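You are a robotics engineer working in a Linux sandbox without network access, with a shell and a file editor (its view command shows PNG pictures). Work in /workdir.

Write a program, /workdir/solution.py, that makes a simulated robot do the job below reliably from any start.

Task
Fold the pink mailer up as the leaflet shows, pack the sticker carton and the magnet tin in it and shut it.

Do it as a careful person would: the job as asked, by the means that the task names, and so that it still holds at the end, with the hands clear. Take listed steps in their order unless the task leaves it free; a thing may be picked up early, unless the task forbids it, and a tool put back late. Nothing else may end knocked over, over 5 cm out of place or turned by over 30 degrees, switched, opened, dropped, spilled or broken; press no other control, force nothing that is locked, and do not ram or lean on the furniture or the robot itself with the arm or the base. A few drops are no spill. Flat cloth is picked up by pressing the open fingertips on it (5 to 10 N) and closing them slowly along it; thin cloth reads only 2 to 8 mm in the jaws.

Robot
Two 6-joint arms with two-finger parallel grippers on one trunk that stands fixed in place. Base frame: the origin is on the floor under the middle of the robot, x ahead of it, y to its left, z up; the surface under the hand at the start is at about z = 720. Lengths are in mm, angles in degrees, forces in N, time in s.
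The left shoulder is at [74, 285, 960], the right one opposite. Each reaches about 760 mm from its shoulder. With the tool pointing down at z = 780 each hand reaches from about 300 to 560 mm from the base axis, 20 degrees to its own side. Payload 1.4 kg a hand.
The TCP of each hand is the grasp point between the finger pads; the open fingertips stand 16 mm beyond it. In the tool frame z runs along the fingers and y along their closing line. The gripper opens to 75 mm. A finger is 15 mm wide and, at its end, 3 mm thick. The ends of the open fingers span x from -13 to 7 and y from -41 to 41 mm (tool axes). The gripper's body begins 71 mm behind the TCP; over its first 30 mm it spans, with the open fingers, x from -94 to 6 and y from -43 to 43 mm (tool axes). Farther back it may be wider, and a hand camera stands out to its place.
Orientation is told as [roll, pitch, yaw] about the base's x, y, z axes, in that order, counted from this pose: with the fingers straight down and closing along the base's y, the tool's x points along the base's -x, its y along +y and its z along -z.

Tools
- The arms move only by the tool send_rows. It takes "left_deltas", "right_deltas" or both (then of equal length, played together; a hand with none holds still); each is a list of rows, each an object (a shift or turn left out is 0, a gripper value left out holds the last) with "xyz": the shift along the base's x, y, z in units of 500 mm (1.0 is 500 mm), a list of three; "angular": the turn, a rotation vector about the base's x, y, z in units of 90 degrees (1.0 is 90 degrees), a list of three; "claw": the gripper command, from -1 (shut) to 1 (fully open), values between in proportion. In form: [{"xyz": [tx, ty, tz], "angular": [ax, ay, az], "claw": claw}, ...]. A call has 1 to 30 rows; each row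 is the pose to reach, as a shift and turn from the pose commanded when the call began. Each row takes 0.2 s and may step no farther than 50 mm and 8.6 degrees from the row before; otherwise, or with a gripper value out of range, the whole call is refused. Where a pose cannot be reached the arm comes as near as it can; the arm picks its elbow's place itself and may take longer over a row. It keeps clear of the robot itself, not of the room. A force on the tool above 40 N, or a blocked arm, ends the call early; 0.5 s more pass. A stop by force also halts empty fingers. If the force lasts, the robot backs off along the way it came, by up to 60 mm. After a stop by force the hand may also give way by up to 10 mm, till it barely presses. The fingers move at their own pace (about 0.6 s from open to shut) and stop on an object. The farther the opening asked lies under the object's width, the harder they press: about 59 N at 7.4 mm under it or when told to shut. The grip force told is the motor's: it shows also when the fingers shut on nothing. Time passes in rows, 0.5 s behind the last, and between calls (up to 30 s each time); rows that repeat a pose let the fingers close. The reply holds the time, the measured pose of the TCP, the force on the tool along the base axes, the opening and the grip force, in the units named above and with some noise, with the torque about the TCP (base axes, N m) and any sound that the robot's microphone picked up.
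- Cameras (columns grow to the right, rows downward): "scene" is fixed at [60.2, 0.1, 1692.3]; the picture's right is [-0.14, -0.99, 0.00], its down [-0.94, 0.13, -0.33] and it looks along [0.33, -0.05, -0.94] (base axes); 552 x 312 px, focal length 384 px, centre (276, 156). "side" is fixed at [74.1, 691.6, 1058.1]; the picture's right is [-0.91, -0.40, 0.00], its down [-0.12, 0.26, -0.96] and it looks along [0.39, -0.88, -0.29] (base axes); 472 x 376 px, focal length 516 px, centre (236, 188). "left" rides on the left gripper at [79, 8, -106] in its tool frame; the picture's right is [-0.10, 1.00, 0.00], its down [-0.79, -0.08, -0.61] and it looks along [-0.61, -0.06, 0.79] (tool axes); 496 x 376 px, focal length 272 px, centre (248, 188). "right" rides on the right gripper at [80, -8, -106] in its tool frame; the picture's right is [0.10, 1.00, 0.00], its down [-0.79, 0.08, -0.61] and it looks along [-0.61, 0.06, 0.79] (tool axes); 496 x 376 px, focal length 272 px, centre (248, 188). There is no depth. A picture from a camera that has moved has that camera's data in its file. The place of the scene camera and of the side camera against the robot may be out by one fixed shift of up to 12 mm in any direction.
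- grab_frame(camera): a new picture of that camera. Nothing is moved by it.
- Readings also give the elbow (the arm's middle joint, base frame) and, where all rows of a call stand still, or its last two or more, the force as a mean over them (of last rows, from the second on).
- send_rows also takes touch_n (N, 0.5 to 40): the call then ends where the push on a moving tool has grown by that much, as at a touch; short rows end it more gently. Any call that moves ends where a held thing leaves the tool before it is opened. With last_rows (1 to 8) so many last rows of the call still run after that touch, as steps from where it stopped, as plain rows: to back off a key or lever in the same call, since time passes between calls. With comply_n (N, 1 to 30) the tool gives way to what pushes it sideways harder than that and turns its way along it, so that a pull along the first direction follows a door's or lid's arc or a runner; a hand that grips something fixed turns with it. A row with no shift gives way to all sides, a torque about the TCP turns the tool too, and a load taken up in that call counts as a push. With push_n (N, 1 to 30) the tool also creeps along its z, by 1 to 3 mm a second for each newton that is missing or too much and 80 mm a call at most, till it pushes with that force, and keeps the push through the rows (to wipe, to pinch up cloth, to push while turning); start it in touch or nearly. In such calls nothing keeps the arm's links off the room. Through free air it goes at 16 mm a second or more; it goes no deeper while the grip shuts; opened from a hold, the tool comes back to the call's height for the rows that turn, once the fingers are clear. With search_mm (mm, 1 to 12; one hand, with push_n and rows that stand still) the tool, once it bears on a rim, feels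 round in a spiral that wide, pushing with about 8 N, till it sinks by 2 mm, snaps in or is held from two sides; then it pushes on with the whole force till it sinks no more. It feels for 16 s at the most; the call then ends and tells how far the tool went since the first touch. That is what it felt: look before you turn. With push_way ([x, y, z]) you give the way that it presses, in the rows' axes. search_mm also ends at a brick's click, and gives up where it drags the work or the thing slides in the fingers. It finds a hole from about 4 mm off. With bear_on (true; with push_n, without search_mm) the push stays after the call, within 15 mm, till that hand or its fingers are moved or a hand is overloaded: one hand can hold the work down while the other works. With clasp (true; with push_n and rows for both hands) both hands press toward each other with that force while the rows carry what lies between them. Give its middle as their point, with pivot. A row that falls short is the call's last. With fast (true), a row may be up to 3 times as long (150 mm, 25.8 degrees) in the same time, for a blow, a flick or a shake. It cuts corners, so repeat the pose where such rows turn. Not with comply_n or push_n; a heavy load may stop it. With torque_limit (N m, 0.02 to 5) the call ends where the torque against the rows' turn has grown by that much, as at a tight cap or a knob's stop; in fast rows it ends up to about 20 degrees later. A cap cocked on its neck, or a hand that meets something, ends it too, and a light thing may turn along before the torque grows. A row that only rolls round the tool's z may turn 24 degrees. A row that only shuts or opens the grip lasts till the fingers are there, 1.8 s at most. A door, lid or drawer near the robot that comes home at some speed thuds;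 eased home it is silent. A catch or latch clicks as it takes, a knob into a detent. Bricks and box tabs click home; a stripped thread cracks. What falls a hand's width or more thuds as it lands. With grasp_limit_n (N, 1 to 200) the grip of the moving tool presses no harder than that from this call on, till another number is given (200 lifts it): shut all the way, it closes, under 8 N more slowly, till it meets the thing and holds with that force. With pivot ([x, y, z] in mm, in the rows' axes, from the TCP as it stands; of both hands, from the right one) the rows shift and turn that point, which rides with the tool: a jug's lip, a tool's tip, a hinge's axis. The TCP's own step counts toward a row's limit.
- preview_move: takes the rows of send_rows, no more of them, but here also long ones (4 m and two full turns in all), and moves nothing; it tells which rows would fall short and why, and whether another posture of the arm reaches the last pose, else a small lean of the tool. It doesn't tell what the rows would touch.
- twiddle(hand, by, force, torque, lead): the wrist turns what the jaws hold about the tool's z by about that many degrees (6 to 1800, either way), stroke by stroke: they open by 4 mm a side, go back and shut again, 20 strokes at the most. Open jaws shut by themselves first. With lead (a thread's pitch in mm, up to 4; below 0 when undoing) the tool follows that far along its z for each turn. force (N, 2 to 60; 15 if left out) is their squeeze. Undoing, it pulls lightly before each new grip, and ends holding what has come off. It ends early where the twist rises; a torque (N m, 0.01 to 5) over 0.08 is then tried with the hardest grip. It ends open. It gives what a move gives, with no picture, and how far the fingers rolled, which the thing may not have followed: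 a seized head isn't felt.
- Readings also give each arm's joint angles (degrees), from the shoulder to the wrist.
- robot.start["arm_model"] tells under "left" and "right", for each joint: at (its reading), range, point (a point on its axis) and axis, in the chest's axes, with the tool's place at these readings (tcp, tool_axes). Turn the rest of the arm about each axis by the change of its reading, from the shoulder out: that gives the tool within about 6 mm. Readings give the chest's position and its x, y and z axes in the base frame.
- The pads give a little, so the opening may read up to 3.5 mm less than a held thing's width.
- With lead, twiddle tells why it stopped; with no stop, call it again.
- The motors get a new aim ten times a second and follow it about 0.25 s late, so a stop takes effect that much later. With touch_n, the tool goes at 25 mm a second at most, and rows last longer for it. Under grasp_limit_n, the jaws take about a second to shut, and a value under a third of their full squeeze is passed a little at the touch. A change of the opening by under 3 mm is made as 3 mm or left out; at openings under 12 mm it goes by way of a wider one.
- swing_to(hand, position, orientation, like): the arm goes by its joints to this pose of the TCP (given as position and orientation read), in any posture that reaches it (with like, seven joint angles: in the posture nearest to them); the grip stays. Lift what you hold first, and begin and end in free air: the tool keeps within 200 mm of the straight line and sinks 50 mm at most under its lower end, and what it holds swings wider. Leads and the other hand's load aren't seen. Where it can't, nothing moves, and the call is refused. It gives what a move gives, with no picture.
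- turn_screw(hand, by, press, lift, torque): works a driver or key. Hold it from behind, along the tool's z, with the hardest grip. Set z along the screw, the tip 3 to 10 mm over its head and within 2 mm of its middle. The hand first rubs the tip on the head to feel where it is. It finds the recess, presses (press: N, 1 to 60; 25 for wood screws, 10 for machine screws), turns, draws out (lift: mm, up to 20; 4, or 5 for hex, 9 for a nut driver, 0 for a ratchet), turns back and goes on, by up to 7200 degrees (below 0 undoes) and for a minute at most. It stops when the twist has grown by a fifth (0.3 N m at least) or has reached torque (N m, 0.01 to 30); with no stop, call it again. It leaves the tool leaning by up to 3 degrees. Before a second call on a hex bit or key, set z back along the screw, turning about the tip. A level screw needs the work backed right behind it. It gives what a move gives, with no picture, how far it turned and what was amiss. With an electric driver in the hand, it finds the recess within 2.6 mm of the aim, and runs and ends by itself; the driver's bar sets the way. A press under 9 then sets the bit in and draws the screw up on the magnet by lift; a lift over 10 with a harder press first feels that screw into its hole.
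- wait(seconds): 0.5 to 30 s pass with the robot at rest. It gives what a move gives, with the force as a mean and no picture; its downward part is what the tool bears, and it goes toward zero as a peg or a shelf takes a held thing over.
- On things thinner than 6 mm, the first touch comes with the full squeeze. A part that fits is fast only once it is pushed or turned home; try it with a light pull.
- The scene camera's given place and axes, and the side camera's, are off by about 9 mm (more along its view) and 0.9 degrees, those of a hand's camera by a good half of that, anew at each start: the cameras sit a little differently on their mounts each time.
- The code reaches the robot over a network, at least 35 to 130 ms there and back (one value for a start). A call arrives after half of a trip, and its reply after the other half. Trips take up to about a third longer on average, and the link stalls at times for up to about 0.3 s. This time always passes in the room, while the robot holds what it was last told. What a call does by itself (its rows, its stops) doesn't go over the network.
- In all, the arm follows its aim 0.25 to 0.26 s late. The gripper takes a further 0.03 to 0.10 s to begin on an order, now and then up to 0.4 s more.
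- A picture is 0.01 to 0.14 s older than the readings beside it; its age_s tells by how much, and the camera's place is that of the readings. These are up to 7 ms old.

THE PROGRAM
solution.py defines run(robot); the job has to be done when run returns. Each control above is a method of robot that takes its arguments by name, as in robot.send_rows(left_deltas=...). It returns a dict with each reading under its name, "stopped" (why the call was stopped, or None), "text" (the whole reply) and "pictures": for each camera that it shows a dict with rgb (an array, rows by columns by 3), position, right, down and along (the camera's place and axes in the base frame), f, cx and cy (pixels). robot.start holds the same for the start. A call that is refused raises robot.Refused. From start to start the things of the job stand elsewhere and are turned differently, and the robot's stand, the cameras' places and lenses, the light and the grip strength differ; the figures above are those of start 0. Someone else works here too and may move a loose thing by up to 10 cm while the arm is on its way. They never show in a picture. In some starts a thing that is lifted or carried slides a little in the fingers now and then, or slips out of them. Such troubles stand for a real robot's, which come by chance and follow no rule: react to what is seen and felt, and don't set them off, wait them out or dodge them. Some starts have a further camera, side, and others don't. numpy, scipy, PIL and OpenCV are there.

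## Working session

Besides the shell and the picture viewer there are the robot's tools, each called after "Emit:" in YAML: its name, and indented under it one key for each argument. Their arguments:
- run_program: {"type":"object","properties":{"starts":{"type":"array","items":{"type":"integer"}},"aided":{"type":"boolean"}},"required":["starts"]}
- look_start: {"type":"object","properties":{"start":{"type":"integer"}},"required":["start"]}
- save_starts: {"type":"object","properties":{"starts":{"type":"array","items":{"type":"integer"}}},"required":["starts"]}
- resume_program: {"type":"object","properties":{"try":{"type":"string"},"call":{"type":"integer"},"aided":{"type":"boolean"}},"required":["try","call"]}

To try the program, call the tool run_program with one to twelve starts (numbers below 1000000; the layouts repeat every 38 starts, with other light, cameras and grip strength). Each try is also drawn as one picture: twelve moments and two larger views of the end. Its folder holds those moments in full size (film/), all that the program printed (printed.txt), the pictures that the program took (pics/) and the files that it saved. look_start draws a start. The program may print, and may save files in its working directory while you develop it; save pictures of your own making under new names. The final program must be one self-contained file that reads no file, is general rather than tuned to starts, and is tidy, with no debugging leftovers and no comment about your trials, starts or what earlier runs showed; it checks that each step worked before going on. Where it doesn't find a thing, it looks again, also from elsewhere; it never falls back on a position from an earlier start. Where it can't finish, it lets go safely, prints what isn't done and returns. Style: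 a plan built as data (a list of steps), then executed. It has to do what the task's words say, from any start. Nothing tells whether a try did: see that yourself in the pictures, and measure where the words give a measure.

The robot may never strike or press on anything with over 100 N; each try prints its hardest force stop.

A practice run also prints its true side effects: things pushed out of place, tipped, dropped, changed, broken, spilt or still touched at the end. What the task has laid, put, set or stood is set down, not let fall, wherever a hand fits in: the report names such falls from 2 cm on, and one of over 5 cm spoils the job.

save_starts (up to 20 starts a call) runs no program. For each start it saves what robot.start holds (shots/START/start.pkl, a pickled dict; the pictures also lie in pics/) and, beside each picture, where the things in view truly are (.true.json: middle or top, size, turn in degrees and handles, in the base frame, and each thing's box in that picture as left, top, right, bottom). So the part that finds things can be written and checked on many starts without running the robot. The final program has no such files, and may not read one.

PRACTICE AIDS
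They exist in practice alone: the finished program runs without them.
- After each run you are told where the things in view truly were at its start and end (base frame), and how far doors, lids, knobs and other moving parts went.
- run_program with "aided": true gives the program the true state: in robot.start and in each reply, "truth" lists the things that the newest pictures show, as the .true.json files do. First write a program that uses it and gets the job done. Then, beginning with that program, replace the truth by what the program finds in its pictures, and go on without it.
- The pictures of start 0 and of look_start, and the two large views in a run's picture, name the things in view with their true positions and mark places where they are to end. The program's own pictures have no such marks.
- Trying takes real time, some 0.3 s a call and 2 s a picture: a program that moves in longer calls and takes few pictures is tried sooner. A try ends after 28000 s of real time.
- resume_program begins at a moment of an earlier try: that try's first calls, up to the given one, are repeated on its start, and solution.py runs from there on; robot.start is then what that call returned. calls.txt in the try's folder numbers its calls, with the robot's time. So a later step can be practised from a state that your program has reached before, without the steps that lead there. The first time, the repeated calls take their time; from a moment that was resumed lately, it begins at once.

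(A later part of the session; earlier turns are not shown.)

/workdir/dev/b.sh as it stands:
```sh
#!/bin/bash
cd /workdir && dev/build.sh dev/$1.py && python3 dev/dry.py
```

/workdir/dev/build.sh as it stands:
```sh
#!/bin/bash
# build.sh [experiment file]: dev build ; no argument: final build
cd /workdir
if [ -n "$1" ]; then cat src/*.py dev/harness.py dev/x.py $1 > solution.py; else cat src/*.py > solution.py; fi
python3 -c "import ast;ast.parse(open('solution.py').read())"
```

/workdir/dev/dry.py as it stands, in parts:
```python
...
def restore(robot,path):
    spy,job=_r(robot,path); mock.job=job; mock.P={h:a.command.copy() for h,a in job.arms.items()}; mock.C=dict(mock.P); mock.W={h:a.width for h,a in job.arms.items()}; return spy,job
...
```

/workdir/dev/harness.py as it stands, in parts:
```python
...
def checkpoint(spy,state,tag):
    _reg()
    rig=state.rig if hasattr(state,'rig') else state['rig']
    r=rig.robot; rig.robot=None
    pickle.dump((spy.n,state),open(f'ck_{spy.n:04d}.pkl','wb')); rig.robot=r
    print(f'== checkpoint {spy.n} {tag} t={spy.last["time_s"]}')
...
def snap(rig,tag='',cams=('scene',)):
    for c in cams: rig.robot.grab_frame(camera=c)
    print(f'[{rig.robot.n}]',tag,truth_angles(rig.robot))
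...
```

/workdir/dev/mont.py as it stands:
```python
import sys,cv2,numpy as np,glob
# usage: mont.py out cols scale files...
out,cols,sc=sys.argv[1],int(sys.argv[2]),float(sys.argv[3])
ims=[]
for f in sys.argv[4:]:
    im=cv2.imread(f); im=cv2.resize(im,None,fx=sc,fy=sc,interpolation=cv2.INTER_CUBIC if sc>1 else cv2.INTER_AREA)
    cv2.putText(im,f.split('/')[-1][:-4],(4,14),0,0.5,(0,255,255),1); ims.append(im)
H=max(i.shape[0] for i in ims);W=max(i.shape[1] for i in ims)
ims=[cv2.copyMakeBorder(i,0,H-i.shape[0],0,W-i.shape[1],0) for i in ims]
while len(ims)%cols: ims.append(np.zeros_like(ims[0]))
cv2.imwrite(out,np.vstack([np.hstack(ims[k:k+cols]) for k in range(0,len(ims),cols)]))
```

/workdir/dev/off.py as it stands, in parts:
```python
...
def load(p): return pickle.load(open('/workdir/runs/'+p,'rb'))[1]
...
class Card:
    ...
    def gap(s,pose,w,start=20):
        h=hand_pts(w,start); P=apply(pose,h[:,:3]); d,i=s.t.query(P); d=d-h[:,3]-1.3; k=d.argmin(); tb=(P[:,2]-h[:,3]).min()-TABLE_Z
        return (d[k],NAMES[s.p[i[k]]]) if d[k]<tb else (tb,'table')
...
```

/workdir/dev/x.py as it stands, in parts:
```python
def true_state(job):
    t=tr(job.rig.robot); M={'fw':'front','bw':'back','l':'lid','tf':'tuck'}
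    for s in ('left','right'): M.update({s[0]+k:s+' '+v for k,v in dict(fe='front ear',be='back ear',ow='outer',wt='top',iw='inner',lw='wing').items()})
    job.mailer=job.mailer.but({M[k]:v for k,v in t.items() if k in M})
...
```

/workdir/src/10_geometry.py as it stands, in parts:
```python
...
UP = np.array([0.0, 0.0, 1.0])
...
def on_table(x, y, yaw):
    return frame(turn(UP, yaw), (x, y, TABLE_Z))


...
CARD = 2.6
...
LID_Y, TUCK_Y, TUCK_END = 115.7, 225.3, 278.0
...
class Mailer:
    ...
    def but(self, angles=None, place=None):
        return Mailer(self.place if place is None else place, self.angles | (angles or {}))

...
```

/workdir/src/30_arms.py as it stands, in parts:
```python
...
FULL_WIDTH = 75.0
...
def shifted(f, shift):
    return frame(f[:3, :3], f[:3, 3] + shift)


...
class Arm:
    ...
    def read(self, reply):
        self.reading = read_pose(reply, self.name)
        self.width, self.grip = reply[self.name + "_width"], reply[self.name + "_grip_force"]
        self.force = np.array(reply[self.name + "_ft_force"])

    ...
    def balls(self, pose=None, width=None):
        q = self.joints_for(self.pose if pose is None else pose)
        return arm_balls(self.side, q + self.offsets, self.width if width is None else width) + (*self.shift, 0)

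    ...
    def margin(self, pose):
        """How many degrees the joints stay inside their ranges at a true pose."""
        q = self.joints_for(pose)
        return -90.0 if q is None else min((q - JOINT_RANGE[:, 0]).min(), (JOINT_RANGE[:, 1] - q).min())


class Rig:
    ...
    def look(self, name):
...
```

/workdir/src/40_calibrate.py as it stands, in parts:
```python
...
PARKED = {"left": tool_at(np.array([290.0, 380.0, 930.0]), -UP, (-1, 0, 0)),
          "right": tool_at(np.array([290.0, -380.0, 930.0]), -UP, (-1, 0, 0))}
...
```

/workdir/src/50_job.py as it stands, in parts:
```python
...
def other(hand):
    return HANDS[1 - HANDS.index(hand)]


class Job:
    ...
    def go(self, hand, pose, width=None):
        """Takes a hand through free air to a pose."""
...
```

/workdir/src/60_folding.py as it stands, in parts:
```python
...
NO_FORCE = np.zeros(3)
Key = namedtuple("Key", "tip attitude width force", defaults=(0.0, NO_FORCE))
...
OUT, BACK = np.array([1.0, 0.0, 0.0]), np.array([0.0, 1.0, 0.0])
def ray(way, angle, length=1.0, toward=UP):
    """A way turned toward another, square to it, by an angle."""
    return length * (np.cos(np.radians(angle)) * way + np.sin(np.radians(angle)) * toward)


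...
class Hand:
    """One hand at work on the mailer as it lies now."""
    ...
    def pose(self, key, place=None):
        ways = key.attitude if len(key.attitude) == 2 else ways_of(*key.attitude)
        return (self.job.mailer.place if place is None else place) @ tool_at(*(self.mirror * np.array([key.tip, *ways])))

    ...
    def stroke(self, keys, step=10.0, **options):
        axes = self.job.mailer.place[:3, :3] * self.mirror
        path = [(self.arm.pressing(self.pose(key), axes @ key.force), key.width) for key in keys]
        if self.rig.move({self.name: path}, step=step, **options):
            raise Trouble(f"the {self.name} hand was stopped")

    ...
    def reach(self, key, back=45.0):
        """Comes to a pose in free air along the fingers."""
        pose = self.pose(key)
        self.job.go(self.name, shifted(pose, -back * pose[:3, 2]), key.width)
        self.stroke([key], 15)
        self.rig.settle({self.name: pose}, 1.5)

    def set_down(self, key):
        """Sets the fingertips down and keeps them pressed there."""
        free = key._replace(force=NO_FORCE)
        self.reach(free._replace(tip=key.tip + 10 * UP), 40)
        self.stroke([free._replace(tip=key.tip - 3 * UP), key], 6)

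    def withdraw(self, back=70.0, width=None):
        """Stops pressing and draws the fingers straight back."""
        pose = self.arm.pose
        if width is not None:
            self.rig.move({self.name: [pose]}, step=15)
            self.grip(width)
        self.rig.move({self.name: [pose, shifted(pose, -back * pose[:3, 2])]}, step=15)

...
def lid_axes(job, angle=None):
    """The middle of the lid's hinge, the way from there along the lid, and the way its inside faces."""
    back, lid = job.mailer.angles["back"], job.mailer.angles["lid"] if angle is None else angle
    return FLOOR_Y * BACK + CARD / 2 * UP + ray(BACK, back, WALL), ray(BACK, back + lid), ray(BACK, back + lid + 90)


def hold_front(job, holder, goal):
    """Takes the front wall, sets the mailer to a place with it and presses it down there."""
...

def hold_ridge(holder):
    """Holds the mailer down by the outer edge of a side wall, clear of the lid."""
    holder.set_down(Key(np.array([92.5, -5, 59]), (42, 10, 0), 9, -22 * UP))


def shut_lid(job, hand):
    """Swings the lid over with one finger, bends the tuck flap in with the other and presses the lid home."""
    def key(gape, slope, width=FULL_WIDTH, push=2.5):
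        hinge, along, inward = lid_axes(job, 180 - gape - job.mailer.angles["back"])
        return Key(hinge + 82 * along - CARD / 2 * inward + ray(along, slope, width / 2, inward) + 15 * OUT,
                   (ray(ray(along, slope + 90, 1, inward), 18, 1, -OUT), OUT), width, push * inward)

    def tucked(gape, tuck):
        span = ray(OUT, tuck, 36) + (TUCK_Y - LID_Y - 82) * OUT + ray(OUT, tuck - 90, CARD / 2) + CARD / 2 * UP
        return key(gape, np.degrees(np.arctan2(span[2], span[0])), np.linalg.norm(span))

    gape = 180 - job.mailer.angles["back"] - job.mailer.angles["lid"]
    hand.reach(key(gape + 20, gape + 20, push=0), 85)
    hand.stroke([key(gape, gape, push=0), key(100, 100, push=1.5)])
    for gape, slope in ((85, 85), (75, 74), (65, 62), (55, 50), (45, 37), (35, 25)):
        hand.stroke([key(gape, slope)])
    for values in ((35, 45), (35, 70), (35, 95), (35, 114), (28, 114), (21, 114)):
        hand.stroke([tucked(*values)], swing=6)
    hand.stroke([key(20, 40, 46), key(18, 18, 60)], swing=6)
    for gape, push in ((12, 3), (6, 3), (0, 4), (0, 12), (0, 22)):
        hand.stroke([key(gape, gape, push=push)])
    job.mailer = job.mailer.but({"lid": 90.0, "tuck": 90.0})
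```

Emit:
resume_program:
  try: "060_start19"
  call: 468
  aided: true

```text
start 19: the program ran to its end; ended at 801 s after 100 calls; force stops 0; side effects: none; picture: runs/061_start19/film.png
truly, at the start (base frame, mm): pink mailer middle [436.0, -38.0, 721.0], turned -84.0 degrees; sticker carton middle [576.0, 327.0, 728.0], turned -65.0 degrees; pink mailer inside top [440.0, -37.0, 723.0], turned -84.0 degrees; magnet tin middle [585.0, -243.0, 728.0], turned -157.0 degrees; pink mailer left front ear middle [339.0, 67.0, 721.0], turned to -0.0 degrees (shut 90.0, open 0.0); pink mailer left inner wall middle [415.0, 149.0, 721.0], turned to 0.0 degrees (shut 90.0, open 0.0); pink mailer left wall top middle [418.0, 117.0, 721.0], turned to 0.0 degrees (shut 90.0, open 0.0); pink mailer left outer wall middle [422.0, 85.0, 721.0], turned to -0.0 degrees (shut 90.0, open 0.0); pink mailer front wall middle [351.0, -47.0, 721.0], turned to -0.0 degrees (shut 90.0, open 0.0); pink mailer left back ear middle [507.0, 86.0, 721.0], turned to 0.0 degrees (shut 90.0, open 0.0); pink mailer back wall middle [521.0, -28.0, 721.0], turned to -0.0 degrees (shut 90.0, open 0.0); pink mailer left lid wing middle [594.0, 85.0, 721.0], turned to 0.0 degrees (shut 90.0, open 0.0); pink mailer right front ear middle [365.0, -161.0, 721.0], turned to 0.0 degrees (shut 90.0, open 0.0); pink mailer right outer wall middle [450.0, -160.0, 721.0], turned to -0.0 degrees (shut 90.0, open 0.0); pink mailer right inner wall middle [457.0, -225.0, 721.0], turned to 0.0 degrees (shut 90.0, open 0.0); pink mailer lid middle [605.0, -19.0, 721.0], turned to 0.0 degrees (shut 90.0, open 0.0)
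truly, at the end (base frame, mm): pink mailer middle [377.0, -8.0, 721.0], turned -105.0 degrees; sticker carton middle [576.0, 327.0, 728.0], turned -65.0 degrees; pink mailer inside top [381.0, -9.0, 723.0], turned -105.0 degrees; magnet tin middle [585.0, -243.0, 728.0], turned -157.0 degrees; pink mailer tuck flap middle [365.0, -5.0, 882.0], turned to 64.8 degrees (shut 90.0, open 0.0); pink mailer left outer wall middle [402.0, 82.0, 751.0], turned to 89.5 degrees (shut 90.0, open 0.0); pink mailer lid middle [411.0, -18.0, 831.0], turned to 24.1 degrees (shut 90.0, open 0.0); pink mailer right lid wing middle [370.0, -91.0, 823.0], turned to 92.4 degrees (shut 90.0, open 0.0); pink mailer left wall top middle [401.0, 79.0, 781.0], turned to 89.9 degrees (shut 90.0, open 0.0); pink mailer right wall top middle [353.0, -95.0, 781.0], turned to 86.7 degrees (shut 90.0, open 0.0); pink mailer left lid wing middle [413.0, 66.0, 823.0], turned to 92.7 degrees (shut 90.0, open 0.0); pink mailer right inner wall middle [354.0, -92.0, 752.0], turned to 92.6 degrees (shut 90.0, open 0.0); pink mailer front wall middle [323.0, 7.0, 751.0], turned to 90.3 degrees (shut 90.0, open 0.0); pink mailer right outer wall middle [352.0, -99.0, 751.0], turned to 89.5 degrees (shut 90.0, open 0.0); pink mailer back wall middle [432.0, -23.0, 751.0], turned to 89.3 degrees (shut 90.0, open 0.0)
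truly, parts that move: pink mailer left front ear turns from 90 (shut) to 0 (open) degrees: -0 at the start, -0 to 89.5 on the way, 89.5 at the end; pink mailer left inner wall turns from 90 (shut) to 0 (open) degrees: 0 at the start, 0 to 101.5 on the way, 89.4 at the end; pink mailer left wall top turns from 90 (shut) to 0 (open) degrees: 0 at the start, 0 to 91.1 on the way, 89.9 at the end; pink mailer left outer wall turns from 90 (shut) to 0 (open) degrees: -0 at the start, -0 to 89.6 on the way, 89.5 at the end; pink mailer front wall turns from 90 (shut) to 0 (open) degrees: -0 at the start, -0 to 91.3 on the way, 90.3 at the end; pink mailer left back ear turns from 90 (shut) to 0 (open) degrees: 0 at the start, 0 to 89.5 on the way, 89.5 at the end; pink mailer back wall turns from 90 (shut) to 0 (open) degrees: -0 at the start, -0 to 91.3 on the way, 89.3 at the end; pink mailer left lid wing turns from 90 (shut) to 0 (open) degrees: 0 at the start, -1.5 to 170.9 on the way, 92.7 at the end
tuck=56 lo=86 lt=178 li=89 lfe=90 lbe=90 lw=91 ro=90 rt=87 ri=93 rfe=90 rbe=90 rw=93 share 0.63 n 263
     true box [410.0, -5.0, 721.0] yaw -105.0 tilt 0 bw=91 fw=91 liw=89 llw=93 low=90 lwt=90 l=-28 riw=93 rlw=93 row=90 rwt=87 tf=57
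== checkpoint 521 free t=737.0
[532] ridge seen [411.3  -4.4] -104.9 front=90 back=89 lid=-26 tuck=56 lo=88 lt=90 li=90 lfe=90 lbe=90 lw=92 ro=89 rt=86 ri=93 rfe=89 rbe=90 rw=93 share 0.53 n 215
     true box [410.0, -5.0, 722.0] yaw -105.0 tilt 0 bw=91 fw=91 liw=89 llw=93 low=90 lwt=90 l=-28 riw=93 rlw=93 row=90 rwt=87 tf=57
== checkpoint 532 ridge t=750.6
  534 r(16,80,119.7) w75 F(-0,1,-3) | tf=58
  537 r(18,29,136.7) w75 F(0,-0,0) | tf=65 l=-8
  538 r(18,4,137.4) w75 F(0,-1,-1) | l=9 bw=91
  539 r(19,-8,133.9) w75 F(0,-1,0) | l=18
  540 r(19,-17,131.4) w75 F(0,-1,-0) | l=26
  541 r(19,-27,127.9) w75 F(-0,-2,-2) | l=34
  542 r(19,-28,126.6) w75.1 g2 F(-1,-3,-4) | tf=63
  543 r(19,-30,125.1) w75.1 g3 F(-2,-4,-7) | l=35
   [544] stopped: stopped in row 1 (right hand): the held thing left the tool; the commanded pose is now the measured one
  547 l(-95,-9,49.7) w10.4 g7 F(-1,-0,-20) | tf=65 l=7 x=406
  547 r(19,10,136.1) w60 F(0,0,0) | 
  548 r(17,-6,132.3) w61.8 g16 F(-3,-6,-9) | tf=58 l=16
   [549] stopped: stopped in row 3 (right hand): the held thing left the tool; the commanded pose is now the measured one
  552 l(-125,-33,-1.1) w9 F(0,0,-7) | tf=65 l=8 x=393 y=-9
  552 r(15,6,126.9) w53 F(0,-0,0) | 
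  553 r(13,-29,113.4) w53.3 g2 F(-1,-2,-4) | l=12 x=367 y=1 yaw=-107
  554 r(14,-34,99.7) w46.2 g5 F(-0,-1,-3) | l=18 tf=68 x=358 y=3
  555 r(15,-33,96.6) w44.8 g57 F(-1,2,-4) | l=24 tf=73
  556 r(17,-33,90.1) w44.8 g56 F(-1,2,-5) | l=33 x=361 y=0 yaw=-105
  557 r(17,-33,80.5) w44.8 g56 F(-1,1,-5) | l=43 tf=70 x=369 y=-3
  558 r(12,-39,96.4) w58.8 g4 F(-1,-3,-5) | l=11 tf=68 x=356 y=4 yaw=-107
  559 r(13,-49,89.6) w75 F(-2,-2,-7) | l=15 tf=77 x=354
  560 r(13,-49,89.1) w75 F(-3,-1,-12) | 
  561 r(12,-41,86.3) w75 F(-4,-1,-15) | l=27 tilt=9
  562 r(14,-28,76.3) w75 F(-3,-4,-16) | l=49 bw=89 x=359 y=1 tilt=25
  563 r(17,-26,70.9) w75 F(-2,-4,-23) | l=54 bw=85
[565]  box [360.0, 1.0, 745.0] yaw -106.0 tilt 25 bw=85 fw=90 liw=89 llw=93 low=90 lwt=90 l=54 riw=93 rlw=92 row=90 rwt=87 tf=75
== checkpoint 565 pressed t=797.7
  566 r(35,-33,123.9) w75 F(0,-1,2) | tf=65 l=24 bw=89 x=377 y=-8 yaw=-105 tilt=0
[568]  box [377.0, -8.0, 721.0] yaw -105.0 tilt 0 bw=89 fw=90 liw=89 llw=93 low=90 lwt=90 l=24 riw=93 rlw=92 row=90 rwt=87 tf=65
```

```bash
cd /workdir && ls runs/061_start19/pics | tail -22; ls runs/061_start19/film; head -c 2600 runs/061_start19/printed.txt
```

```text
583_scene.json
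583_scene.png
584_right.json
584_right.png
590_scene.json
590_scene.png
592_right.json
592_right.png
593_scene.json
593_scene.png
594_scene.json
594_scene.png
595_right.json
595_right.png
628_side.json
628_side.png
629_scene.json
629_scene.png
631_side.json
631_side.png
632_scene.json
632_scene.png
00_531s.png
01_589s.png
02_623s.png
03_665s.png
04_706s.png
05_709s.png
06_735s.png
07_737s.png
08_751s.png
09_792s.png
10_798s.png
11_801s.png
[469]  box [418.0, 6.0, 721.0] yaw -77.0 tilt 0 bw=90 fw=91 liw=89 llw=59 low=90 lwt=90 l=-26 rfe=90 riw=92 rlw=58 row=90 rwt=87
  471 l(-114,72,98.5) w52 F(0,-0,-0) | llw=59 rfe=90 fw=91 riw=92 rwt=87 row=90 lwt=90 lbe=90 low=90 liw=89 bw=90 l=-26 x=418 y=6 yaw=-77
  473 l(-88,64,104.4) w52 F(1,-0,0) | llw=83
  474 l(-72,65,107.7) w52 F(2,-0,-1) | llw=103 tf=56
  475 l(-59,67,108.3) w47 F(2,0,-1) | llw=121 l=-28
  476 l(-50,66,107.9) w36 F(3,0,-0) | llw=134
  477 l(-39,68,107.5) w27 F(3,-0,-0) | llw=150 l=-26
  478 l(-39,72,105.3) w10 F(2,-1,0) | llw=171 l=-22
  479 l(-50,60,100.9) w70 F(-0,0,1) | llw=93 l=-28
  480 l(-122,60,101.3) w70 F(0,0,1) | 
[500] held seen [408.2  -3.3] -104.1 front=92 back=89 lid=-27 tuck=59 lo=88 lt=92 li=89 lfe=90 lbe=90 lw=92 ro=88 rt=86 ri=93 rfe=89 rbe=90 rw=58 share 0.66 n 184
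     true box [410.0, -5.0, 721.0] yaw -105.0 tilt 0 bw=90 fw=91 liw=89 llw=93 low=90 lwt=90 l=-28 riw=93 rlw=58 row=90 rwt=87 tf=57
== checkpoint 500 held t=708.7
  502 r(116,75,100.1) w51 F(-1,-0,-1) | rlw=58 x=410 y=-5 yaw=-105
  504 r(91,66,104.3) w51 F(-2,0,-0) | rlw=81
  505 r(75,67,107.1) w51 F(-3,0,-1) | rlw=102
  506 r(63,70,106.1) w46 F(-4,1,-1) | rlw=120 l=-30
  507 r(51,69,107.0) w36 F(-4,1,-1) | rlw=134
  508 r(41,70,106.5) w27 F(-4,1,-2) | rlw=150 l=-27
  509 r(41,74,104.0) w10 F(-4,-0,-0) | rlw=172 l=-24
  510 r(50,62,101.8) w70 F(-1,1,-0) | rlw=93 l=-28
  511 r(121,61,101.8) w70 F(1,0,0) | 
[521] free seen [412.5  -4.6] -104.9 front=90 back=89 lid=-25 tuck=56 lo=86 lt=178 li=89 lfe=90 lbe=90 lw=91 ro=90 rt=87 ri=93 rfe=90 rbe=90 rw=93 share 0.63 n 263
     true box [410.0, -5.0, 721.0] yaw -105.0 tilt 0 bw=91 fw=91 liw=89 llw=93 low=90 lwt=90 l=-28 riw=93 rlw=93 row=90 rwt=87 tf=57
== checkpoint 521 free t=737.0
[532] ridge seen [411.3  -4.4] -104.9 front=90 back=89 lid=-26 tuck=56 lo=88 lt=90 li=90 lfe=90 lbe=90 lw=92 ro=89 rt=86 ri=93 rfe=89 rbe=90 rw=93 share 0.53 n 215
     true box [410.0, -5.0, 722.0] yaw -105.0 tilt 0 bw=91 fw=91 liw=89 llw=93 low=90 lwt=90 l=-28 riw=93 rlw=93 row=90 rwt=87 tf=57
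== checkpoint 532 ridge t=750.6
  534 r(16,80,119.7) w75 F(-0,1,-3) | tf=58
  537 r(18,29,136.7) w75 F(0,-0,0) | tf=65 l=-8
  538 r(18,4,137.4) w75 F(0,-1,-1) | l=9 bw=91
  539 r(19,-8,133.9) w75 F(0,-1,0) | l=18
  540 r(19,-17,131.4) w75 F(0,-1,-0) | l=26
  541 r(19,-27,127.9) w75 F(-0,-2,-2) | l=34
  542 r(19,-28,126.6) w75.1 g2 F(-1,-3,-4) | tf=63
  543 r(19,-30,125.1) w75.1 g3 F(-2,-4,-7) | l=35
   [544] stopped: stopped in row 1 (right hand): the held thing left the tool; the commanded pose is now the measured one
  547 l(-95,-9,
```

```bash
cd /workdir && python3 dev/mont.py v/m.png 2 1.6 runs/061_start19/pics/595_right.png runs/061_start19/pics/628_side.png runs/061_start19/film/08_751s.png runs/061_start19/pics/631_side.png
```

```text
(no output)
```

View /workdir/v/m.png

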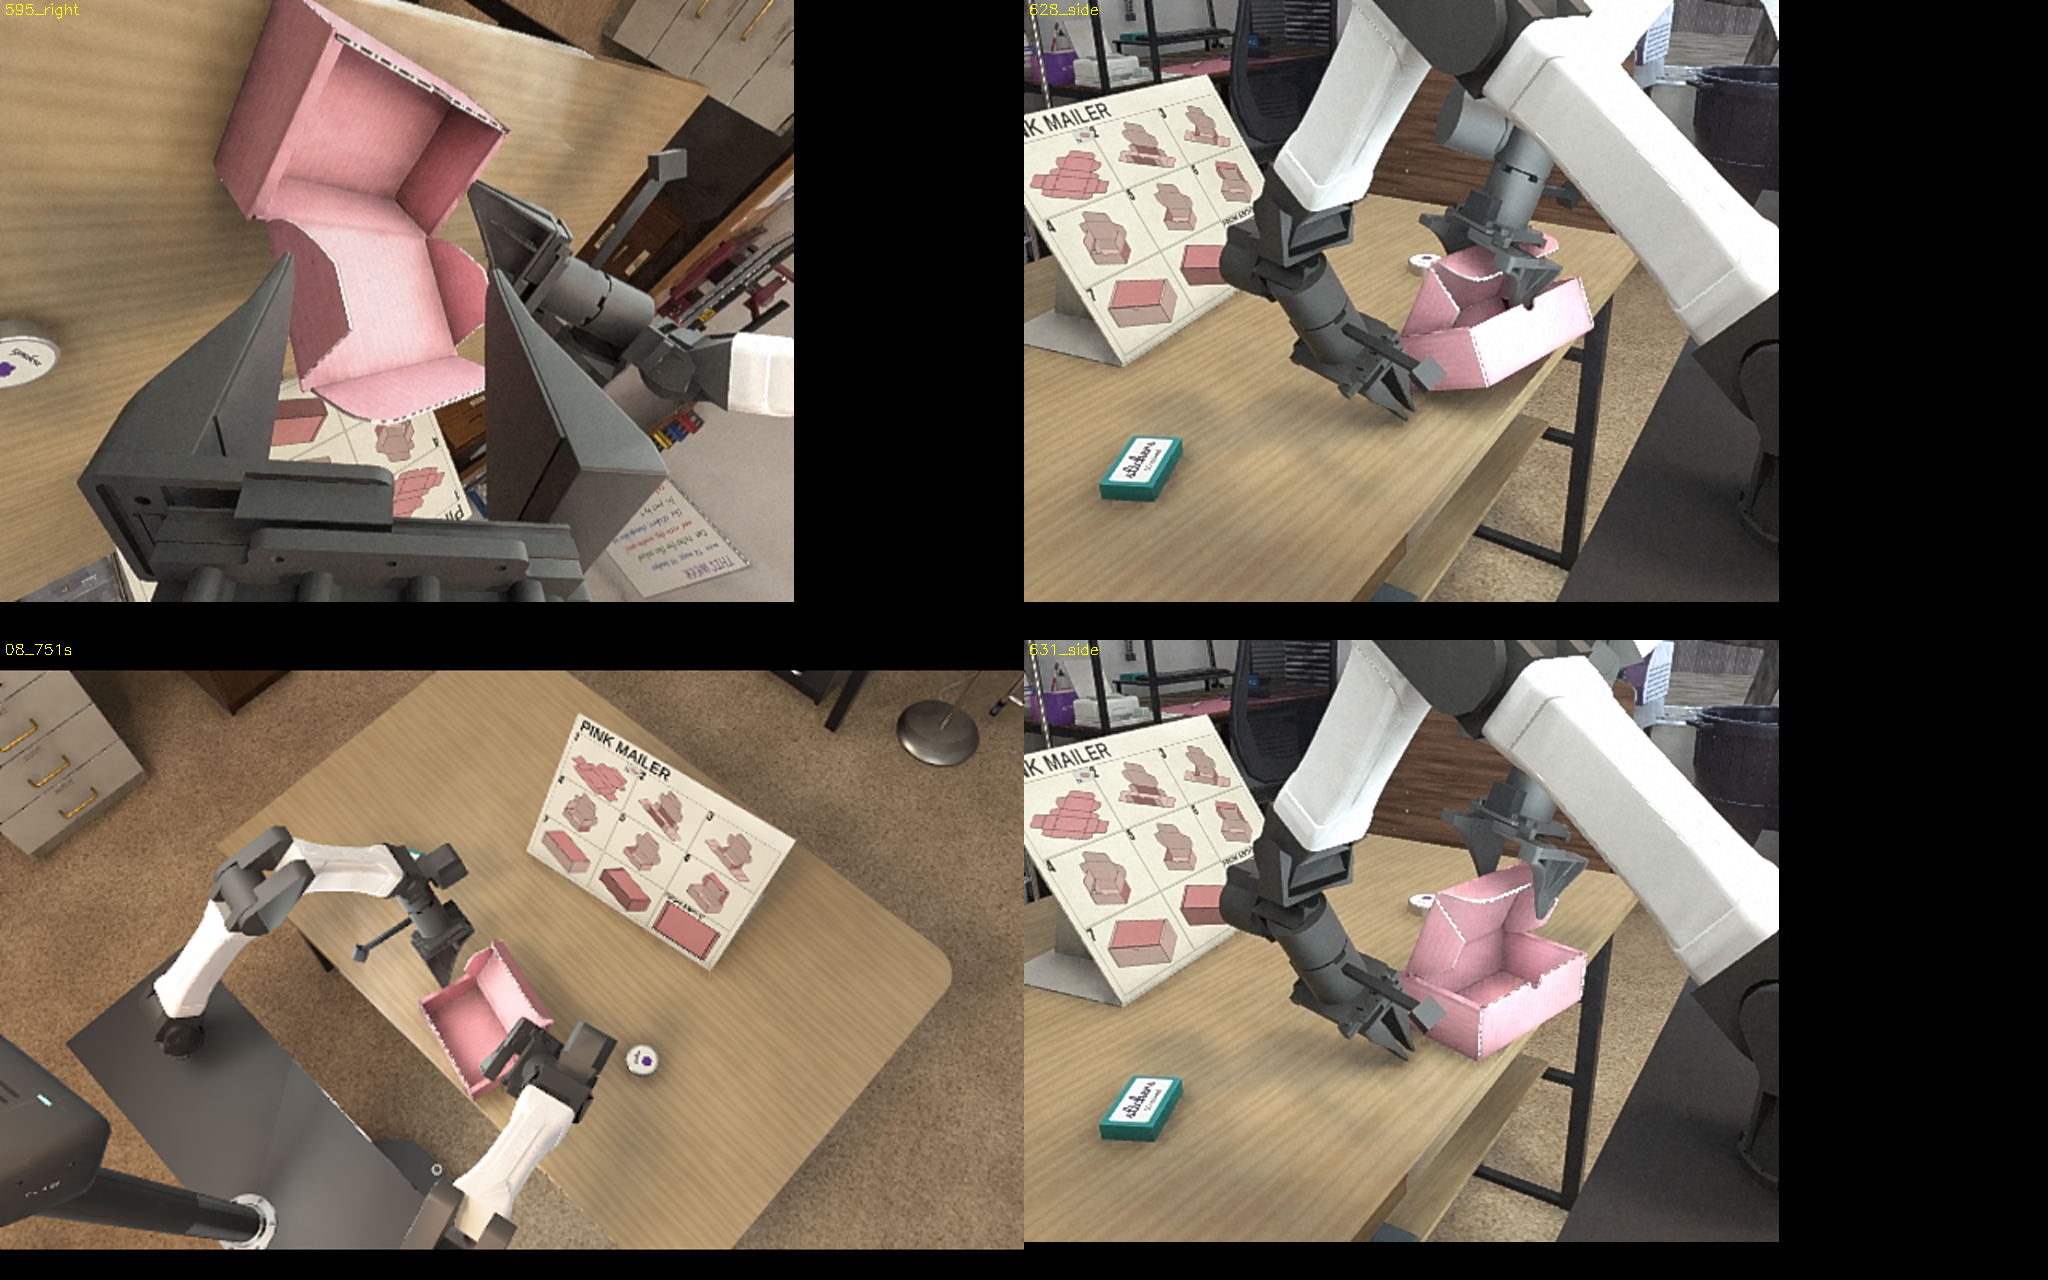

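```bash
cd /workdir && python3 - <<'E'
s=open('src/60_folding.py').read()
i=s.index('def hold_ridge')
s=s[:i]+'''def hold_ridge(holder):
    """Holds the mailer down by the top of a side wall, clear of the lid."""
    holder.set_down(Key(np.array([88.5, -30, 63]), (32, 10, 0), 0, -16 * UP))


def shut_lid(job, hand, holder):
    """Swings the lid over with one finger, bends the tuck flap in with the other and presses the lid home."""
    def key(gape, slope, width=FULL_WIDTH, push=2.0, way=None):
        hinge, along, inward = lid_axes(job, 180 - gape - job.mailer.angles["back"])
        return Key(hinge + 87 * along - 3 * inward + ray(along, slope, width / 2, inward),
                   (ray(ray(along, slope + 90, 1, inward), 16, 1, -OUT), OUT), width, push * (inward if way is None else way))

    def tucked(gape, tuck):
        span = ray(OUT, tuck, 31) + (TUCK_Y - LID_Y - 87) * OUT + ray(OUT, tuck - 90, CARD / 2) + CARD / 2 * UP
        return key(gape, np.degrees(np.arctan2(span[2], span[0])), np.linalg.norm(span), 2.5, -UP)

    gape = 180 - job.mailer.angles["back"] - job.mailer.angles["lid"]
    hand.reach(key(gape + 15, gape + 15, push=0), 80)
    hand.stroke([key(gape, gape, push=0), key(100, 100, push=1)])
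    for gape, slope in ((85, 85), (70, 70), (57, 55), (46, 40)):
        hand.stroke([key(gape, slope)])
    hand.stroke([key(45, 38, FULL_WIDTH, 2.5, -UP)])
    holder.withdraw()
    hand.stroke([key(35, 25, FULL_WIDTH, 2.5, -UP)])
    for values in ((35, 45), (35, 70), (35, 95), (35, 120), (27, 120), (19, 120)):
        hand.stroke([tucked(*values)], swing=6)
    hand.stroke([key(18, 50, 42, 3, -UP), key(17, 17, 60, 3, -UP)], swing=6)
    for gape, push in ((12, 3), (6, 3), (0, 4), (0, 12), (0, 22)):
        hand.stroke([key(gape, gape, push=push, way=-UP)])
    job.mailer = job.mailer.but({"lid": 90.0, "tuck": 90.0})
'''
open('src/60_folding.py','w').write(s)
E
cat > dev/e33.py <<'E'
def run(robot):
    spy,job=restore(robot,'061_start19/ck_0521.pkl'); rig=job.rig; snap(rig); true_state(job)
    L,R=Hand(job,'left'),Hand(job,'right'); spy.trace=job
    hold_ridge(L)
    shut_lid(job,R,L); snap(rig,'',('side','scene')); checkpoint(spy,job,'pressed')
    R.withdraw(60); snap(rig,'',('side','scene'))
E
dev/b.sh e33
```

```text
dry ok t=36 []
```

Emit:
resume_program:
  try: "061_start19"
  call: 521
  aided: true

```text
start 19: the program ran to its end; ended at 796 s after 47 calls; force stops 0; side effects: none; picture: runs/062_start19/film.png
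truly, at the start (base frame, mm): pink mailer middle [436.0, -38.0, 721.0], turned -84.0 degrees; sticker carton middle [576.0, 327.0, 728.0], turned -65.0 degrees; pink mailer inside top [440.0, -37.0, 723.0], turned -84.0 degrees; magnet tin middle [585.0, -243.0, 728.0], turned -157.0 degrees; pink mailer left front ear middle [339.0, 67.0, 721.0], turned to -0.0 degrees (shut 90.0, open 0.0); pink mailer left inner wall middle [415.0, 149.0, 721.0], turned to 0.0 degrees (shut 90.0, open 0.0); pink mailer left wall top middle [418.0, 117.0, 721.0], turned to 0.0 degrees (shut 90.0, open 0.0); pink mailer left outer wall middle [422.0, 85.0, 721.0], turned to -0.0 degrees (shut 90.0, open 0.0); pink mailer front wall middle [351.0, -47.0, 721.0], turned to -0.0 degrees (shut 90.0, open 0.0); pink mailer left back ear middle [507.0, 86.0, 721.0], turned to 0.0 degrees (shut 90.0, open 0.0); pink mailer back wall middle [521.0, -28.0, 721.0], turned to -0.0 degrees (shut 90.0, open 0.0); pink mailer left lid wing middle [594.0, 85.0, 721.0], turned to 0.0 degrees (shut 90.0, open 0.0); pink mailer right front ear middle [365.0, -161.0, 721.0], turned to 0.0 degrees (shut 90.0, open 0.0); pink mailer right outer wall middle [450.0, -160.0, 721.0], turned to -0.0 degrees (shut 90.0, open 0.0); pink mailer right inner wall middle [457.0, -225.0, 721.0], turned to 0.0 degrees (shut 90.0, open 0.0); pink mailer lid middle [605.0, -19.0, 721.0], turned to 0.0 degrees (shut 90.0, open 0.0)
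truly, at the end (base frame, mm): pink mailer middle [362.0, 7.0, 721.0], turned -99.0 degrees; sticker carton middle [576.0, 327.0, 728.0], turned -65.0 degrees; pink mailer inside top [366.0, 7.0, 723.0], turned -99.0 degrees; magnet tin middle [585.0, -243.0, 728.0], turned -157.0 degrees; pink mailer tuck flap middle [366.0, 7.0, 880.0], turned to 88.4 degrees (shut 90.0, open 0.0); pink mailer lid middle [405.0, 1.0, 834.0], turned to 16.0 degrees (shut 90.0, open 0.0); pink mailer left lid wing middle [397.0, 84.0, 829.0], turned to 92.8 degrees (shut 90.0, open 0.0); pink mailer right lid wing middle [371.0, -76.0, 829.0], turned to 92.5 degrees (shut 90.0, open 0.0); pink mailer left wall top middle [376.0, 96.0, 781.0], turned to 90.0 degrees (shut 90.0, open 0.0); pink mailer right wall top middle [348.0, -82.0, 781.0], turned to 86.7 degrees (shut 90.0, open 0.0); pink mailer left outer wall middle [377.0, 100.0, 751.0], turned to 89.5 degrees (shut 90.0, open 0.0); pink mailer left inner wall middle [376.0, 93.0, 752.0], turned to 89.3 degrees (shut 90.0, open 0.0); pink mailer left front ear middle [345.0, 101.0, 749.0], turned to 89.5 degrees (shut 90.0, open 0.0); pink mailer back wall middle [419.0, -2.0, 751.0], turned to 89.1 degrees (shut 90.0, open 0.0); pink mailer right inner wall middle [349.0, -78.0, 752.0], turned to 92.6 degrees (shut 90.0, open 0.0); pink mailer front wall middle [307.0, 16.0, 751.0], turned to 90.5 degrees (shut 90.0, open 0.0)
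truly, parts that move: pink mailer left front ear turns from 90 (shut) to 0 (open) degrees: -0 at the start, -0 to 89.5 on the way, 89.5 at the end; pink mailer left inner wall turns from 90 (shut) to 0 (open) degrees: 0 at the start, 0 to 89.3 on the way, 89.3 at the end; pink mailer left wall top turns from 90 (shut) to 0 (open) degrees: 0 at the start, 0 to 90.1 on the way, 90 at the end; pink mailer left outer wall turns from 90 (shut) to 0 (open) degrees: -0 at the start, -0 to 89.5 on the way, 89.5 at the end; pink mailer front wall turns from 90 (shut) to 0 (open) degrees: -0 at the start, -0 to 91.3 on the way, 90.5 at the end; pink mailer left back ear turns from 90 (shut) to 0 (open) degrees: 0 at the start, 0 to 0 on the way, 0 at the end; pink mailer back wall turns from 90 (shut) to 0 (open) degrees: -0 at the start, -0 to 91.3 on the way, 89.1 at the end; pink mailer left lid wing turns from 90 (shut) to 0 (open) degrees: 0 at the start, 0 to 170.9 on the way, 92.8 at the end
[522]  box [410.0, -5.0, 721.0] yaw -105.0 tilt 0 bw=91 fw=91 liw=89 llw=93 low=90 lwt=90 l=-28 riw=93 rlw=93 row=90 rwt=87 tf=57
  524 l(-89,-30,75.5) w0 F(0,0,-1) | lwt=90 low=90 liw=89 llw=93 fw=91 rlw=93 bw=91 rwt=87 l=-28 tf=57 row=90 riw=93 x=410 y=-5 yaw=-105
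  526 l(-95,-33,54.5) w0 F(0,-0,-14) | 
  528 r(1,78,126.1) w75 F(-0,1,-4) | 
  532 r(2,32,140.4) w75 F(-0,0,-0) | tf=59 l=-10
  533 r(5,7,142.1) w75 F(0,-0,-0) | l=3 x=407 yaw=-107
  534 r(4,-15,138.4) w75 F(0,-0,-1) | l=19
  535 r(5,-27,133.1) w75 F(-0,-1,-1) | l=28 x=405
  536 r(6,-36,130.1) w75 F(-1,-2,-3) | l=34 x=403 yaw=-109
  537 r(6,-35,128.9) w75 F(-1,-1,-4) | 
  538 l(-129,-43,111.5) w0 F(-0,0,1) | 
  539 r(5,-39,127.9) w75.1 g3 F(-2,-2,-7) | tf=57 l=35
   [540] stopped: stopped in row 2 (right hand): the held thing left the tool; the commanded pose is now the measured one
  543 l(-129,-43,111.6) w0 F(-0,0,0) | tf=116 l=-4 x=352 y=20 yaw=-105 tilt=4
  543 r(-3,-20,123.9) w49.2 g3 F(0,-0,0) | 
  544 r(-3,-30,120.8) w48.8 g3 F(-0,-1,-4) | l=-6 x=349 tilt=0
  545 r(-0,-39,107.7) w44.0 g2 F(0,0,-2) | l=2 tf=125 x=343
   [546] stopped: stopped in row 3 (right hand): the held thing left the tool; the commanded pose is now the measured one
  549 l(-130,-43,111.8) w0 F(0,0,0) | l=15 tf=135 x=348 y=14
  549 r(5,-39,95.5) w38.5 g2 F(0,0,0) | 
  550 r(5,-38,95.5) w38 F(0,0,0) | 
   [551] stopped: stopped in row 3 (right hand): the held thing left the tool; the commanded pose is now the measured one
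  554 l(-129,-44,111.2) w0 F(-0,-0,1) | l=25 tf=149 x=362 yaw=-103 tilt=7
  554 r(5,-33,91.9) w28 F(-0,0,0) | 
  555 r(5,-33,92.0) w28 F(0,1,-0) | 
  556 r(3,-34,85.4) w28.5 g2 F(-0,1,-1) | l=35 x=364
  557 r(2,-35,76.0) w28.5 g2 F(0,-0,-1) | l=46 tilt=4
  558 r(-2,-48,92.6) w61 F(-0,-2,-4) | l=4 tf=89 x=343 y=17 yaw=-101 tilt=0
  559 r(-4,-52,92.0) w75 F(-1,-2,-7) | l=10 tilt=5
  560 r(-5,-48,89.8) w75 F(-2,-2,-9) | l=18 x=345 tilt=11
  561 r(-6,-45,87.3) w75 F(-3,-2,-12) | l=24 tilt=15
  562 r(-6,-33,78.0) w75 F(-2,-4,-15) | l=42 x=350 y=15 tilt=29
  563 r(-2,-33,72.6) w75 F(-2,-4,-23) | l=47 bw=86
[565]  box [350.0, 15.0, 749.0] yaw -100.0 tilt 29 bw=86 fw=91 liw=89 llw=93 low=90 lwt=90 l=47 riw=93 rlw=92 row=90 rwt=87 tf=89
== checkpoint 565 pressed t=792.8
  566 r(17,-38,127.1) w75 F(-0,-1,1) | l=16 bw=89 x=362 y=7 yaw=-99 tilt=0
[568]  box [362.0, 7.0, 721.0] yaw -99.0 tilt 0 bw=89 fw=90 liw=89 llw=93 low=90 lwt=90 l=16 riw=93 rlw=92 row=90 rwt=87 tf=88
```

```bash
cd /workdir
python3 - <<'E'
s=open('src/60_folding.py').read()
i=s.index('def shut_lid')
s=s[:i]+'''def on_lid(job, gape, reach, slope, width, force=NO_FORCE, lift=0.0):
    """The key with one fingertip on the lid's outside and the other a width away, at a slope to the lid."""
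    hinge, along, inward = lid_axes(job, 180 - gape - job.mailer.angles["back"])
    return Key(hinge + reach * along - (lift + 3) * inward + ray(along, slope, width / 2, inward),
               (ray(ray(along, slope + 90, 1, inward), 16, 1, -OUT), OUT), width, force)


def gape_of(job):
    return 180 - job.mailer.angles["back"] - job.mailer.angles["lid"]


def swing_lid(job, hand, holder):
    """Swings the lid over with the shut fingers, till the wings are well inside."""
    def key(gape, push=0.0, down=0.0):
        return on_lid(job, gape, 92, min(gape + 5, 85), 0, -push * BACK - down * UP, 2)

    hand.reach(key(gape_of(job) + 15), 70)
    hand.stroke([key(gape, 0.5) for gape in np.arange(gape_of(job), 90, -12)])
    for gape in (80, 68, 57, 47):
        hand.stroke([key(gape, 1.5 * np.sin(np.radians(gape)), 1.5 * np.cos(np.radians(gape)))])
    holder.withdraw()
    for gape in (38, 29, 21):
        hand.stroke([key(gape, 0, 2)])
    hand.stroke([key(gape) for gape in (30, 45, 60, 75)], 15)
    job.mailer = job.mailer.but({"lid": 38.0})
    hand.withdraw(50)


def tuck_in(job, hand):
    """Sets the fingers astride the lid's edge, bends the tuck flap in with them and presses the lid home."""
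    def astride(gape, tuck, down=1.5, lift=0.0):
        return on_lid(job, gape, 80, tuck / 2, 60 * np.cos(np.radians(tuck / 2)) + 3 * np.sin(np.radians(tuck / 2)), -down * UP, lift)

    gape, tuck = gape_of(job), job.mailer.angles["tuck"]
    hand.reach(astride(gape, tuck - 10, 0, 10), 50)
    hand.stroke([astride(gape, tuck - 5, 0), astride(36, tuck)], 7)
    for values in ((35, 80), (35, 100), (35, 120), (27, 120), (19, 120)):
        hand.stroke([astride(*values)], 7, swing=6)
    hand.stroke([on_lid(job, 18, 80, slope, width, -2.5 * UP) for slope, width in ((42, 44), (17, 62))], swing=6)
    for gape, down in ((12, 3), (6, 3), (0, 4), (0, 12), (0, 22)):
        hand.stroke([on_lid(job, gape, 80, gape, 62, -down * UP)])
    job.mailer = job.mailer.but({"lid": 90.0, "tuck": 90.0})
'''
open('src/60_folding.py','w').write(s)
E
cat > dev/e33.py <<'E'
def run(robot):
    spy,job=restore(robot,'061_start19/ck_0521.pkl'); rig=job.rig; snap(rig); true_state(job)
    L,R=Hand(job,'left'),Hand(job,'right'); job.go('right',PARKED['right'])
    hold_front(job,L,on_table(440,0,-103)); L.withdraw(60,30); look(job,'moved',('scene','right'))
    hold_ridge(L); spy.trace=job
    swing_lid(job,R,L); spy.trace=None; look(job,'swung',('scene','right')); spy.trace=job
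    tuck_in(job,R); snap(rig,'',('side','scene')); checkpoint(spy,job,'pressed')
    R.withdraw(60); snap(rig,'',('side','scene'))
E
dev/b.sh e33
```

```text
[522]  
[535] moved seen [440.   0.] -103.0 front=90 back=89 lid=-25 tuck=56 lo=86 lt=178 li=89 lfe=90 lbe=90 lw=91 ro=90 rt=87 ri=93 rfe=90 rbe=90 rw=93 
     true 

                                 ~~~~~~~~^^^^^^
  File "solution.py", line 1411, in run
    swing_lid(job,R,L); spy.trace=None; look(job,'swung',('scene','right')); spy.trace=job
    ~~~~~~~~~^^^^^^^^^
  File "solution.py", line 1264, in swing_lid
    hand.reach(key(gape_of(job) + 15), 70)
    ~~~~~~~~~~^^^^^^^^^^^^^^^^^^^^^^^^^^^^
  File "solution.py", line 978, in reach
    self.job.go(self.name, shifted(pose, -back * pose[:3, 2]), key.width)
    ~~~~~~~~~~~^^^^^^^^^^^^^^^^^^^^^^^^^^^^^^^^^^^^^^^^^^^^^^^^^^^^^^^^^^
  File "solution.py", line 1404, in _qg
    t=self.rig.robot.__dict__.get('trace'); self.rig.robot.trace=None; _go(self,*a,**k); self.rig.robot.trace=t
                                                                       ~~~^^^^^^^^^^^^^
  File "solution.py", line 881, in go
    raise Trouble(f"the {hand} hand cannot reach")
<run_path>.Trouble: the right hand cannot reach
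```

```bash
cd /workdir && cat > v/t.py <<'E'
exec(open('/workdir/dev/off.py').read())
job=load('061_start19/ck_0521.pkl'); job.mailer=job.mailer.but({'lid':-27,'tuck':60,'back':90,'left wing':92,'right wing':92,'left top':90})
n='right'
W,H=Hand(job,n),Hand(job,other(n))
def key(gape, back, lean, X,s=97):
    hinge, along, inward = lid_axes(job, 90 - gape)
    return Key(hinge + s * along - 5 * inward + X * OUT, (ray(ray(-UP,back,1,-BACK),lean,1,-OUT), OUT), 0)
for x,yaw in ((412,-90),(412,-103),(412,-115),(430,-103)):
    job.mailer=m0=job.mailer.but(place=on_table(x,0,yaw))
    hk=Key(np.array([88.5, -30, 63]), (32, 10, 0), 0); hb=H.arm.balls(H.pose(hk),9)
    print(x,yaw,'holder',round(H.arm.margin(H.pose(hk))))
    def row(k,l,back=0):
      P=W.pose(k); P=shifted(P,-back*P[:3,2]); mg=W.arm.margin(P)
      return '%d/%d'%(mg,Card(m0.but({'lid':l})).gap(P,0,12)[0]) if mg>-90 else 'x'
    for back,lean,X in ((0,30,20),(0,45,20),(0,45,50),(0,60,50),(10,50,40),(-10,45,50)):
      print('  ',back,lean,X,row(key(132,back,lean,X),-27,50),[row(key(g,back,lean,X),l) for g,l in ((132,-27),(90,0),(50,40),(21,69))])
E
python3 v/t.py
```

```text
412 -90 holder 58
   0 30 20 x ['1/1', '30/0', '45/5', '57/9']
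   0 45 20 28/17 ['33/1', '46/0', '51/4', '52/6']
   0 45 50 26/24 ['35/5', '44/0', '49/4', '50/6']
   0 60 50 31/25 ['32/4', '33/0', '35/1', '35/3']
   10 50 40 x ['14/6', '35/0', '41/3', '41/6']
   -10 45 50 46/17 ['51/0', '52/0', '54/3', '48/5']
412 -103 holder 54
   0 30 20 27/23 ['34/1', '41/0', '53/5', '64/9']
   0 45 20 49/17 ['53/1', '56/0', '59/4', '53/6']
   0 45 50 48/24 ['52/5', '54/0', '57/4', '48/6']
   0 60 50 35/25 ['38/4', '41/0', '44/1', '36/3']
   10 50 40 39/23 ['43/6', '44/0', '47/3', '48/6']
   -10 45 50 55/17 ['57/0', '60/0', '50/3', '41/5']
412 -115 holder 44
   0 30 20 39/23 ['46/1', '49/0', '59/5', '66/9']
   0 45 20 57/17 ['59/1', '63/0', '56/4', '49/6']
   0 45 50 56/24 ['58/5', '61/0', '50/4', '42/6']
   0 60 50 42/25 ['46/4', '49/0', '36/1', '29/3']
   10 50 40 45/23 ['48/6', '51/0', '52/3', '44/6']
   -10 45 50 63/17 ['65/0', '57/0', '45/3', '38/5']
430 -103 holder 54
   0 30 20 22/23 ['25/1', '38/0', '51/5', '62/9']
   0 45 20 45/17 ['49/1', '55/0', '58/4', '57/6']
   0 45 50 45/24 ['51/5', '53/0', '56/4', '52/6']
   0 60 50 35/25 ['38/4', '40/0', '44/1', '40/3']
   10 50 40 35/23 ['43/6', '44/0', '46/3', '48/6']
   -10 45 50 55/17 ['57/0', '59/0', '54/3', '45/5']
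```

```bash
cd /workdir && python3 - <<'E'
s=open('src/60_folding.py').read()
s=s.replace('''        return on_lid(job, gape, 92, min(gape + 5, 85), 0, -push * BACK - down * UP, 2)
''','''        hinge, along, inward = lid_axes(job, 180 - gape - job.mailer.angles["back"])
        return Key(hinge + 94 * along - 5 * inward + 15 * OUT, (38, -7, 90), 0, -push * BACK - down * UP)
''')
s=s.replace("hand.reach(key(gape_of(job) + 15), 70)","hand.reach(key(gape_of(job) + 16), 60)")
open('src/60_folding.py','w').write(s)
E
sed -i 's/on_table(440,0,-103)/on_table(430,0,-103)/' dev/e33.py; dev/b.sh e33
```

```text
(21,-26,102.0) w0 F(0,0,0) | 
  549 r(22,-32,90.5) w0 F(-0,0,-0) | 
  550 r(15,38,152.6) w0 F(0,0,-0) | 
  551 r(46,43,191.8) w0 F(-0,0,-0) | 
[555] swung seen [430.   0.] -103.0 front=90 back=89 lid=38 tuck=56 lo=86 lt=178 li=89 lfe=90 lbe=90 lw=91 ro=90 rt=87 ri=93 rfe=90 rbe=90 rw=93 
     true 

                               ~~~~~~~~^^^^^^
  File "solution.py", line 1413, in run
    tuck_in(job,R); snap(rig,'',('side','scene')); checkpoint(spy,job,'pressed')
    ~~~~~~~^^^^^^^
  File "solution.py", line 1283, in tuck_in
    hand.reach(astride(gape, tuck - 10, 0, 10), 50)
    ~~~~~~~~~~^^^^^^^^^^^^^^^^^^^^^^^^^^^^^^^^^^^^^
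  File "solution.py", line 978, in reach
    self.job.go(self.name, shifted(pose, -back * pose[:3, 2]), key.width)
    ~~~~~~~~~~~^^^^^^^^^^^^^^^^^^^^^^^^^^^^^^^^^^^^^^^^^^^^^^^^^^^^^^^^^^
  File "solution.py", line 1405, in _qg
    t=self.rig.robot.__dict__.get('trace'); self.rig.robot.trace=None; _go(self,*a,**k); self.rig.robot.trace=t
                                                                       ~~~^^^^^^^^^^^^^
  File "solution.py", line 881, in go
    raise Trouble(f"the {hand} hand cannot reach")
<run_path>.Trouble: the right hand cannot reach
```

```bash
cd /workdir && cat > v/t.py <<'E'
exec(open('/workdir/dev/off.py').read())
job=load('061_start19/ck_0521.pkl'); job.mailer=job.mailer.but({'lid':-27,'tuck':60,'back':90,'left wing':92,'right wing':92,'left top':90})
n='right'
W,H=Hand(job,n),Hand(job,other(n))
def key(gape, slope, width, lean, X=0,roll=1):
    hinge, along, inward = lid_axes(job, 90 - gape)
    return Key(hinge + 80 * along - 3 * inward + ray(along, slope, width / 2, inward)+X*OUT, (ray(ray(along, slope + 90, 1, inward), lean, 1, -OUT), roll*OUT), width)
for x,yaw in ((412,-90),(412,-103),(412,-120),(430,-103),(430,-120)):
    job.mailer=m0=job.mailer.but(place=on_table(x,0,yaw))
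    print(x,yaw)
    def row(k,back=0):
      P=W.pose(k); P=shifted(P,-back*P[:3,2]); mg=W.arm.margin(P)
      return '%d'%(mg) if mg>-90 else 'x'
    for lean in (16,25,35):
      print('  ',lean,[row(key(g,25,56,lean),40) for g in (60,52,45)],[row(key(*v,lean)) for v in ((60,27,54),(50,27,54),(35,30,52),(35,60,32),(19,60,32),(0,0,62))])
E
python3 v/t.py
```

```text
412 -90
   16 ['x', 'x', 'x'] ['x', 'x', '32', '66', '51', '50']
   25 ['x', 'x', '5'] ['x', '6', '42', '58', '43', '61']
   35 ['x', '1', '19'] ['-8', '21', '54', '50', '36', '63']
412 -103
   16 ['x', 'x', '3'] ['x', '5', '36', '66', '55', '52']
   25 ['x', '4', '20'] ['-2', '22', '49', '62', '51', '65']
   35 ['6', '24', '36'] ['20', '38', '64', '51', '41', '60']
412 -120
   16 ['x', '7', '18'] ['5', '21', '39', '55', '46', '52']
   25 ['15', '27', '36'] ['27', '39', '55', '67', '49', '67']
   35 ['38', '48', '55'] ['46', '56', '68', '58', '53', '61']
430 -103
   16 ['x', 'x', '-8'] ['x', 'x', '33', '65', '56', '49']
   25 ['x', '-4', '15'] ['x', '17', '46', '65', '53', '63']
   35 ['-2', '19', '33'] ['14', '35', '61', '55', '44', '64']
430 -120
   16 ['x', '-1', '13'] ['x', '16', '37', '54', '47', '49']
   25 ['9', '23', '33'] ['22', '35', '53', '68', '50', '65']
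   35 ['34', '44', '52'] ['44', '55', '70', '61', '55', '64']
```

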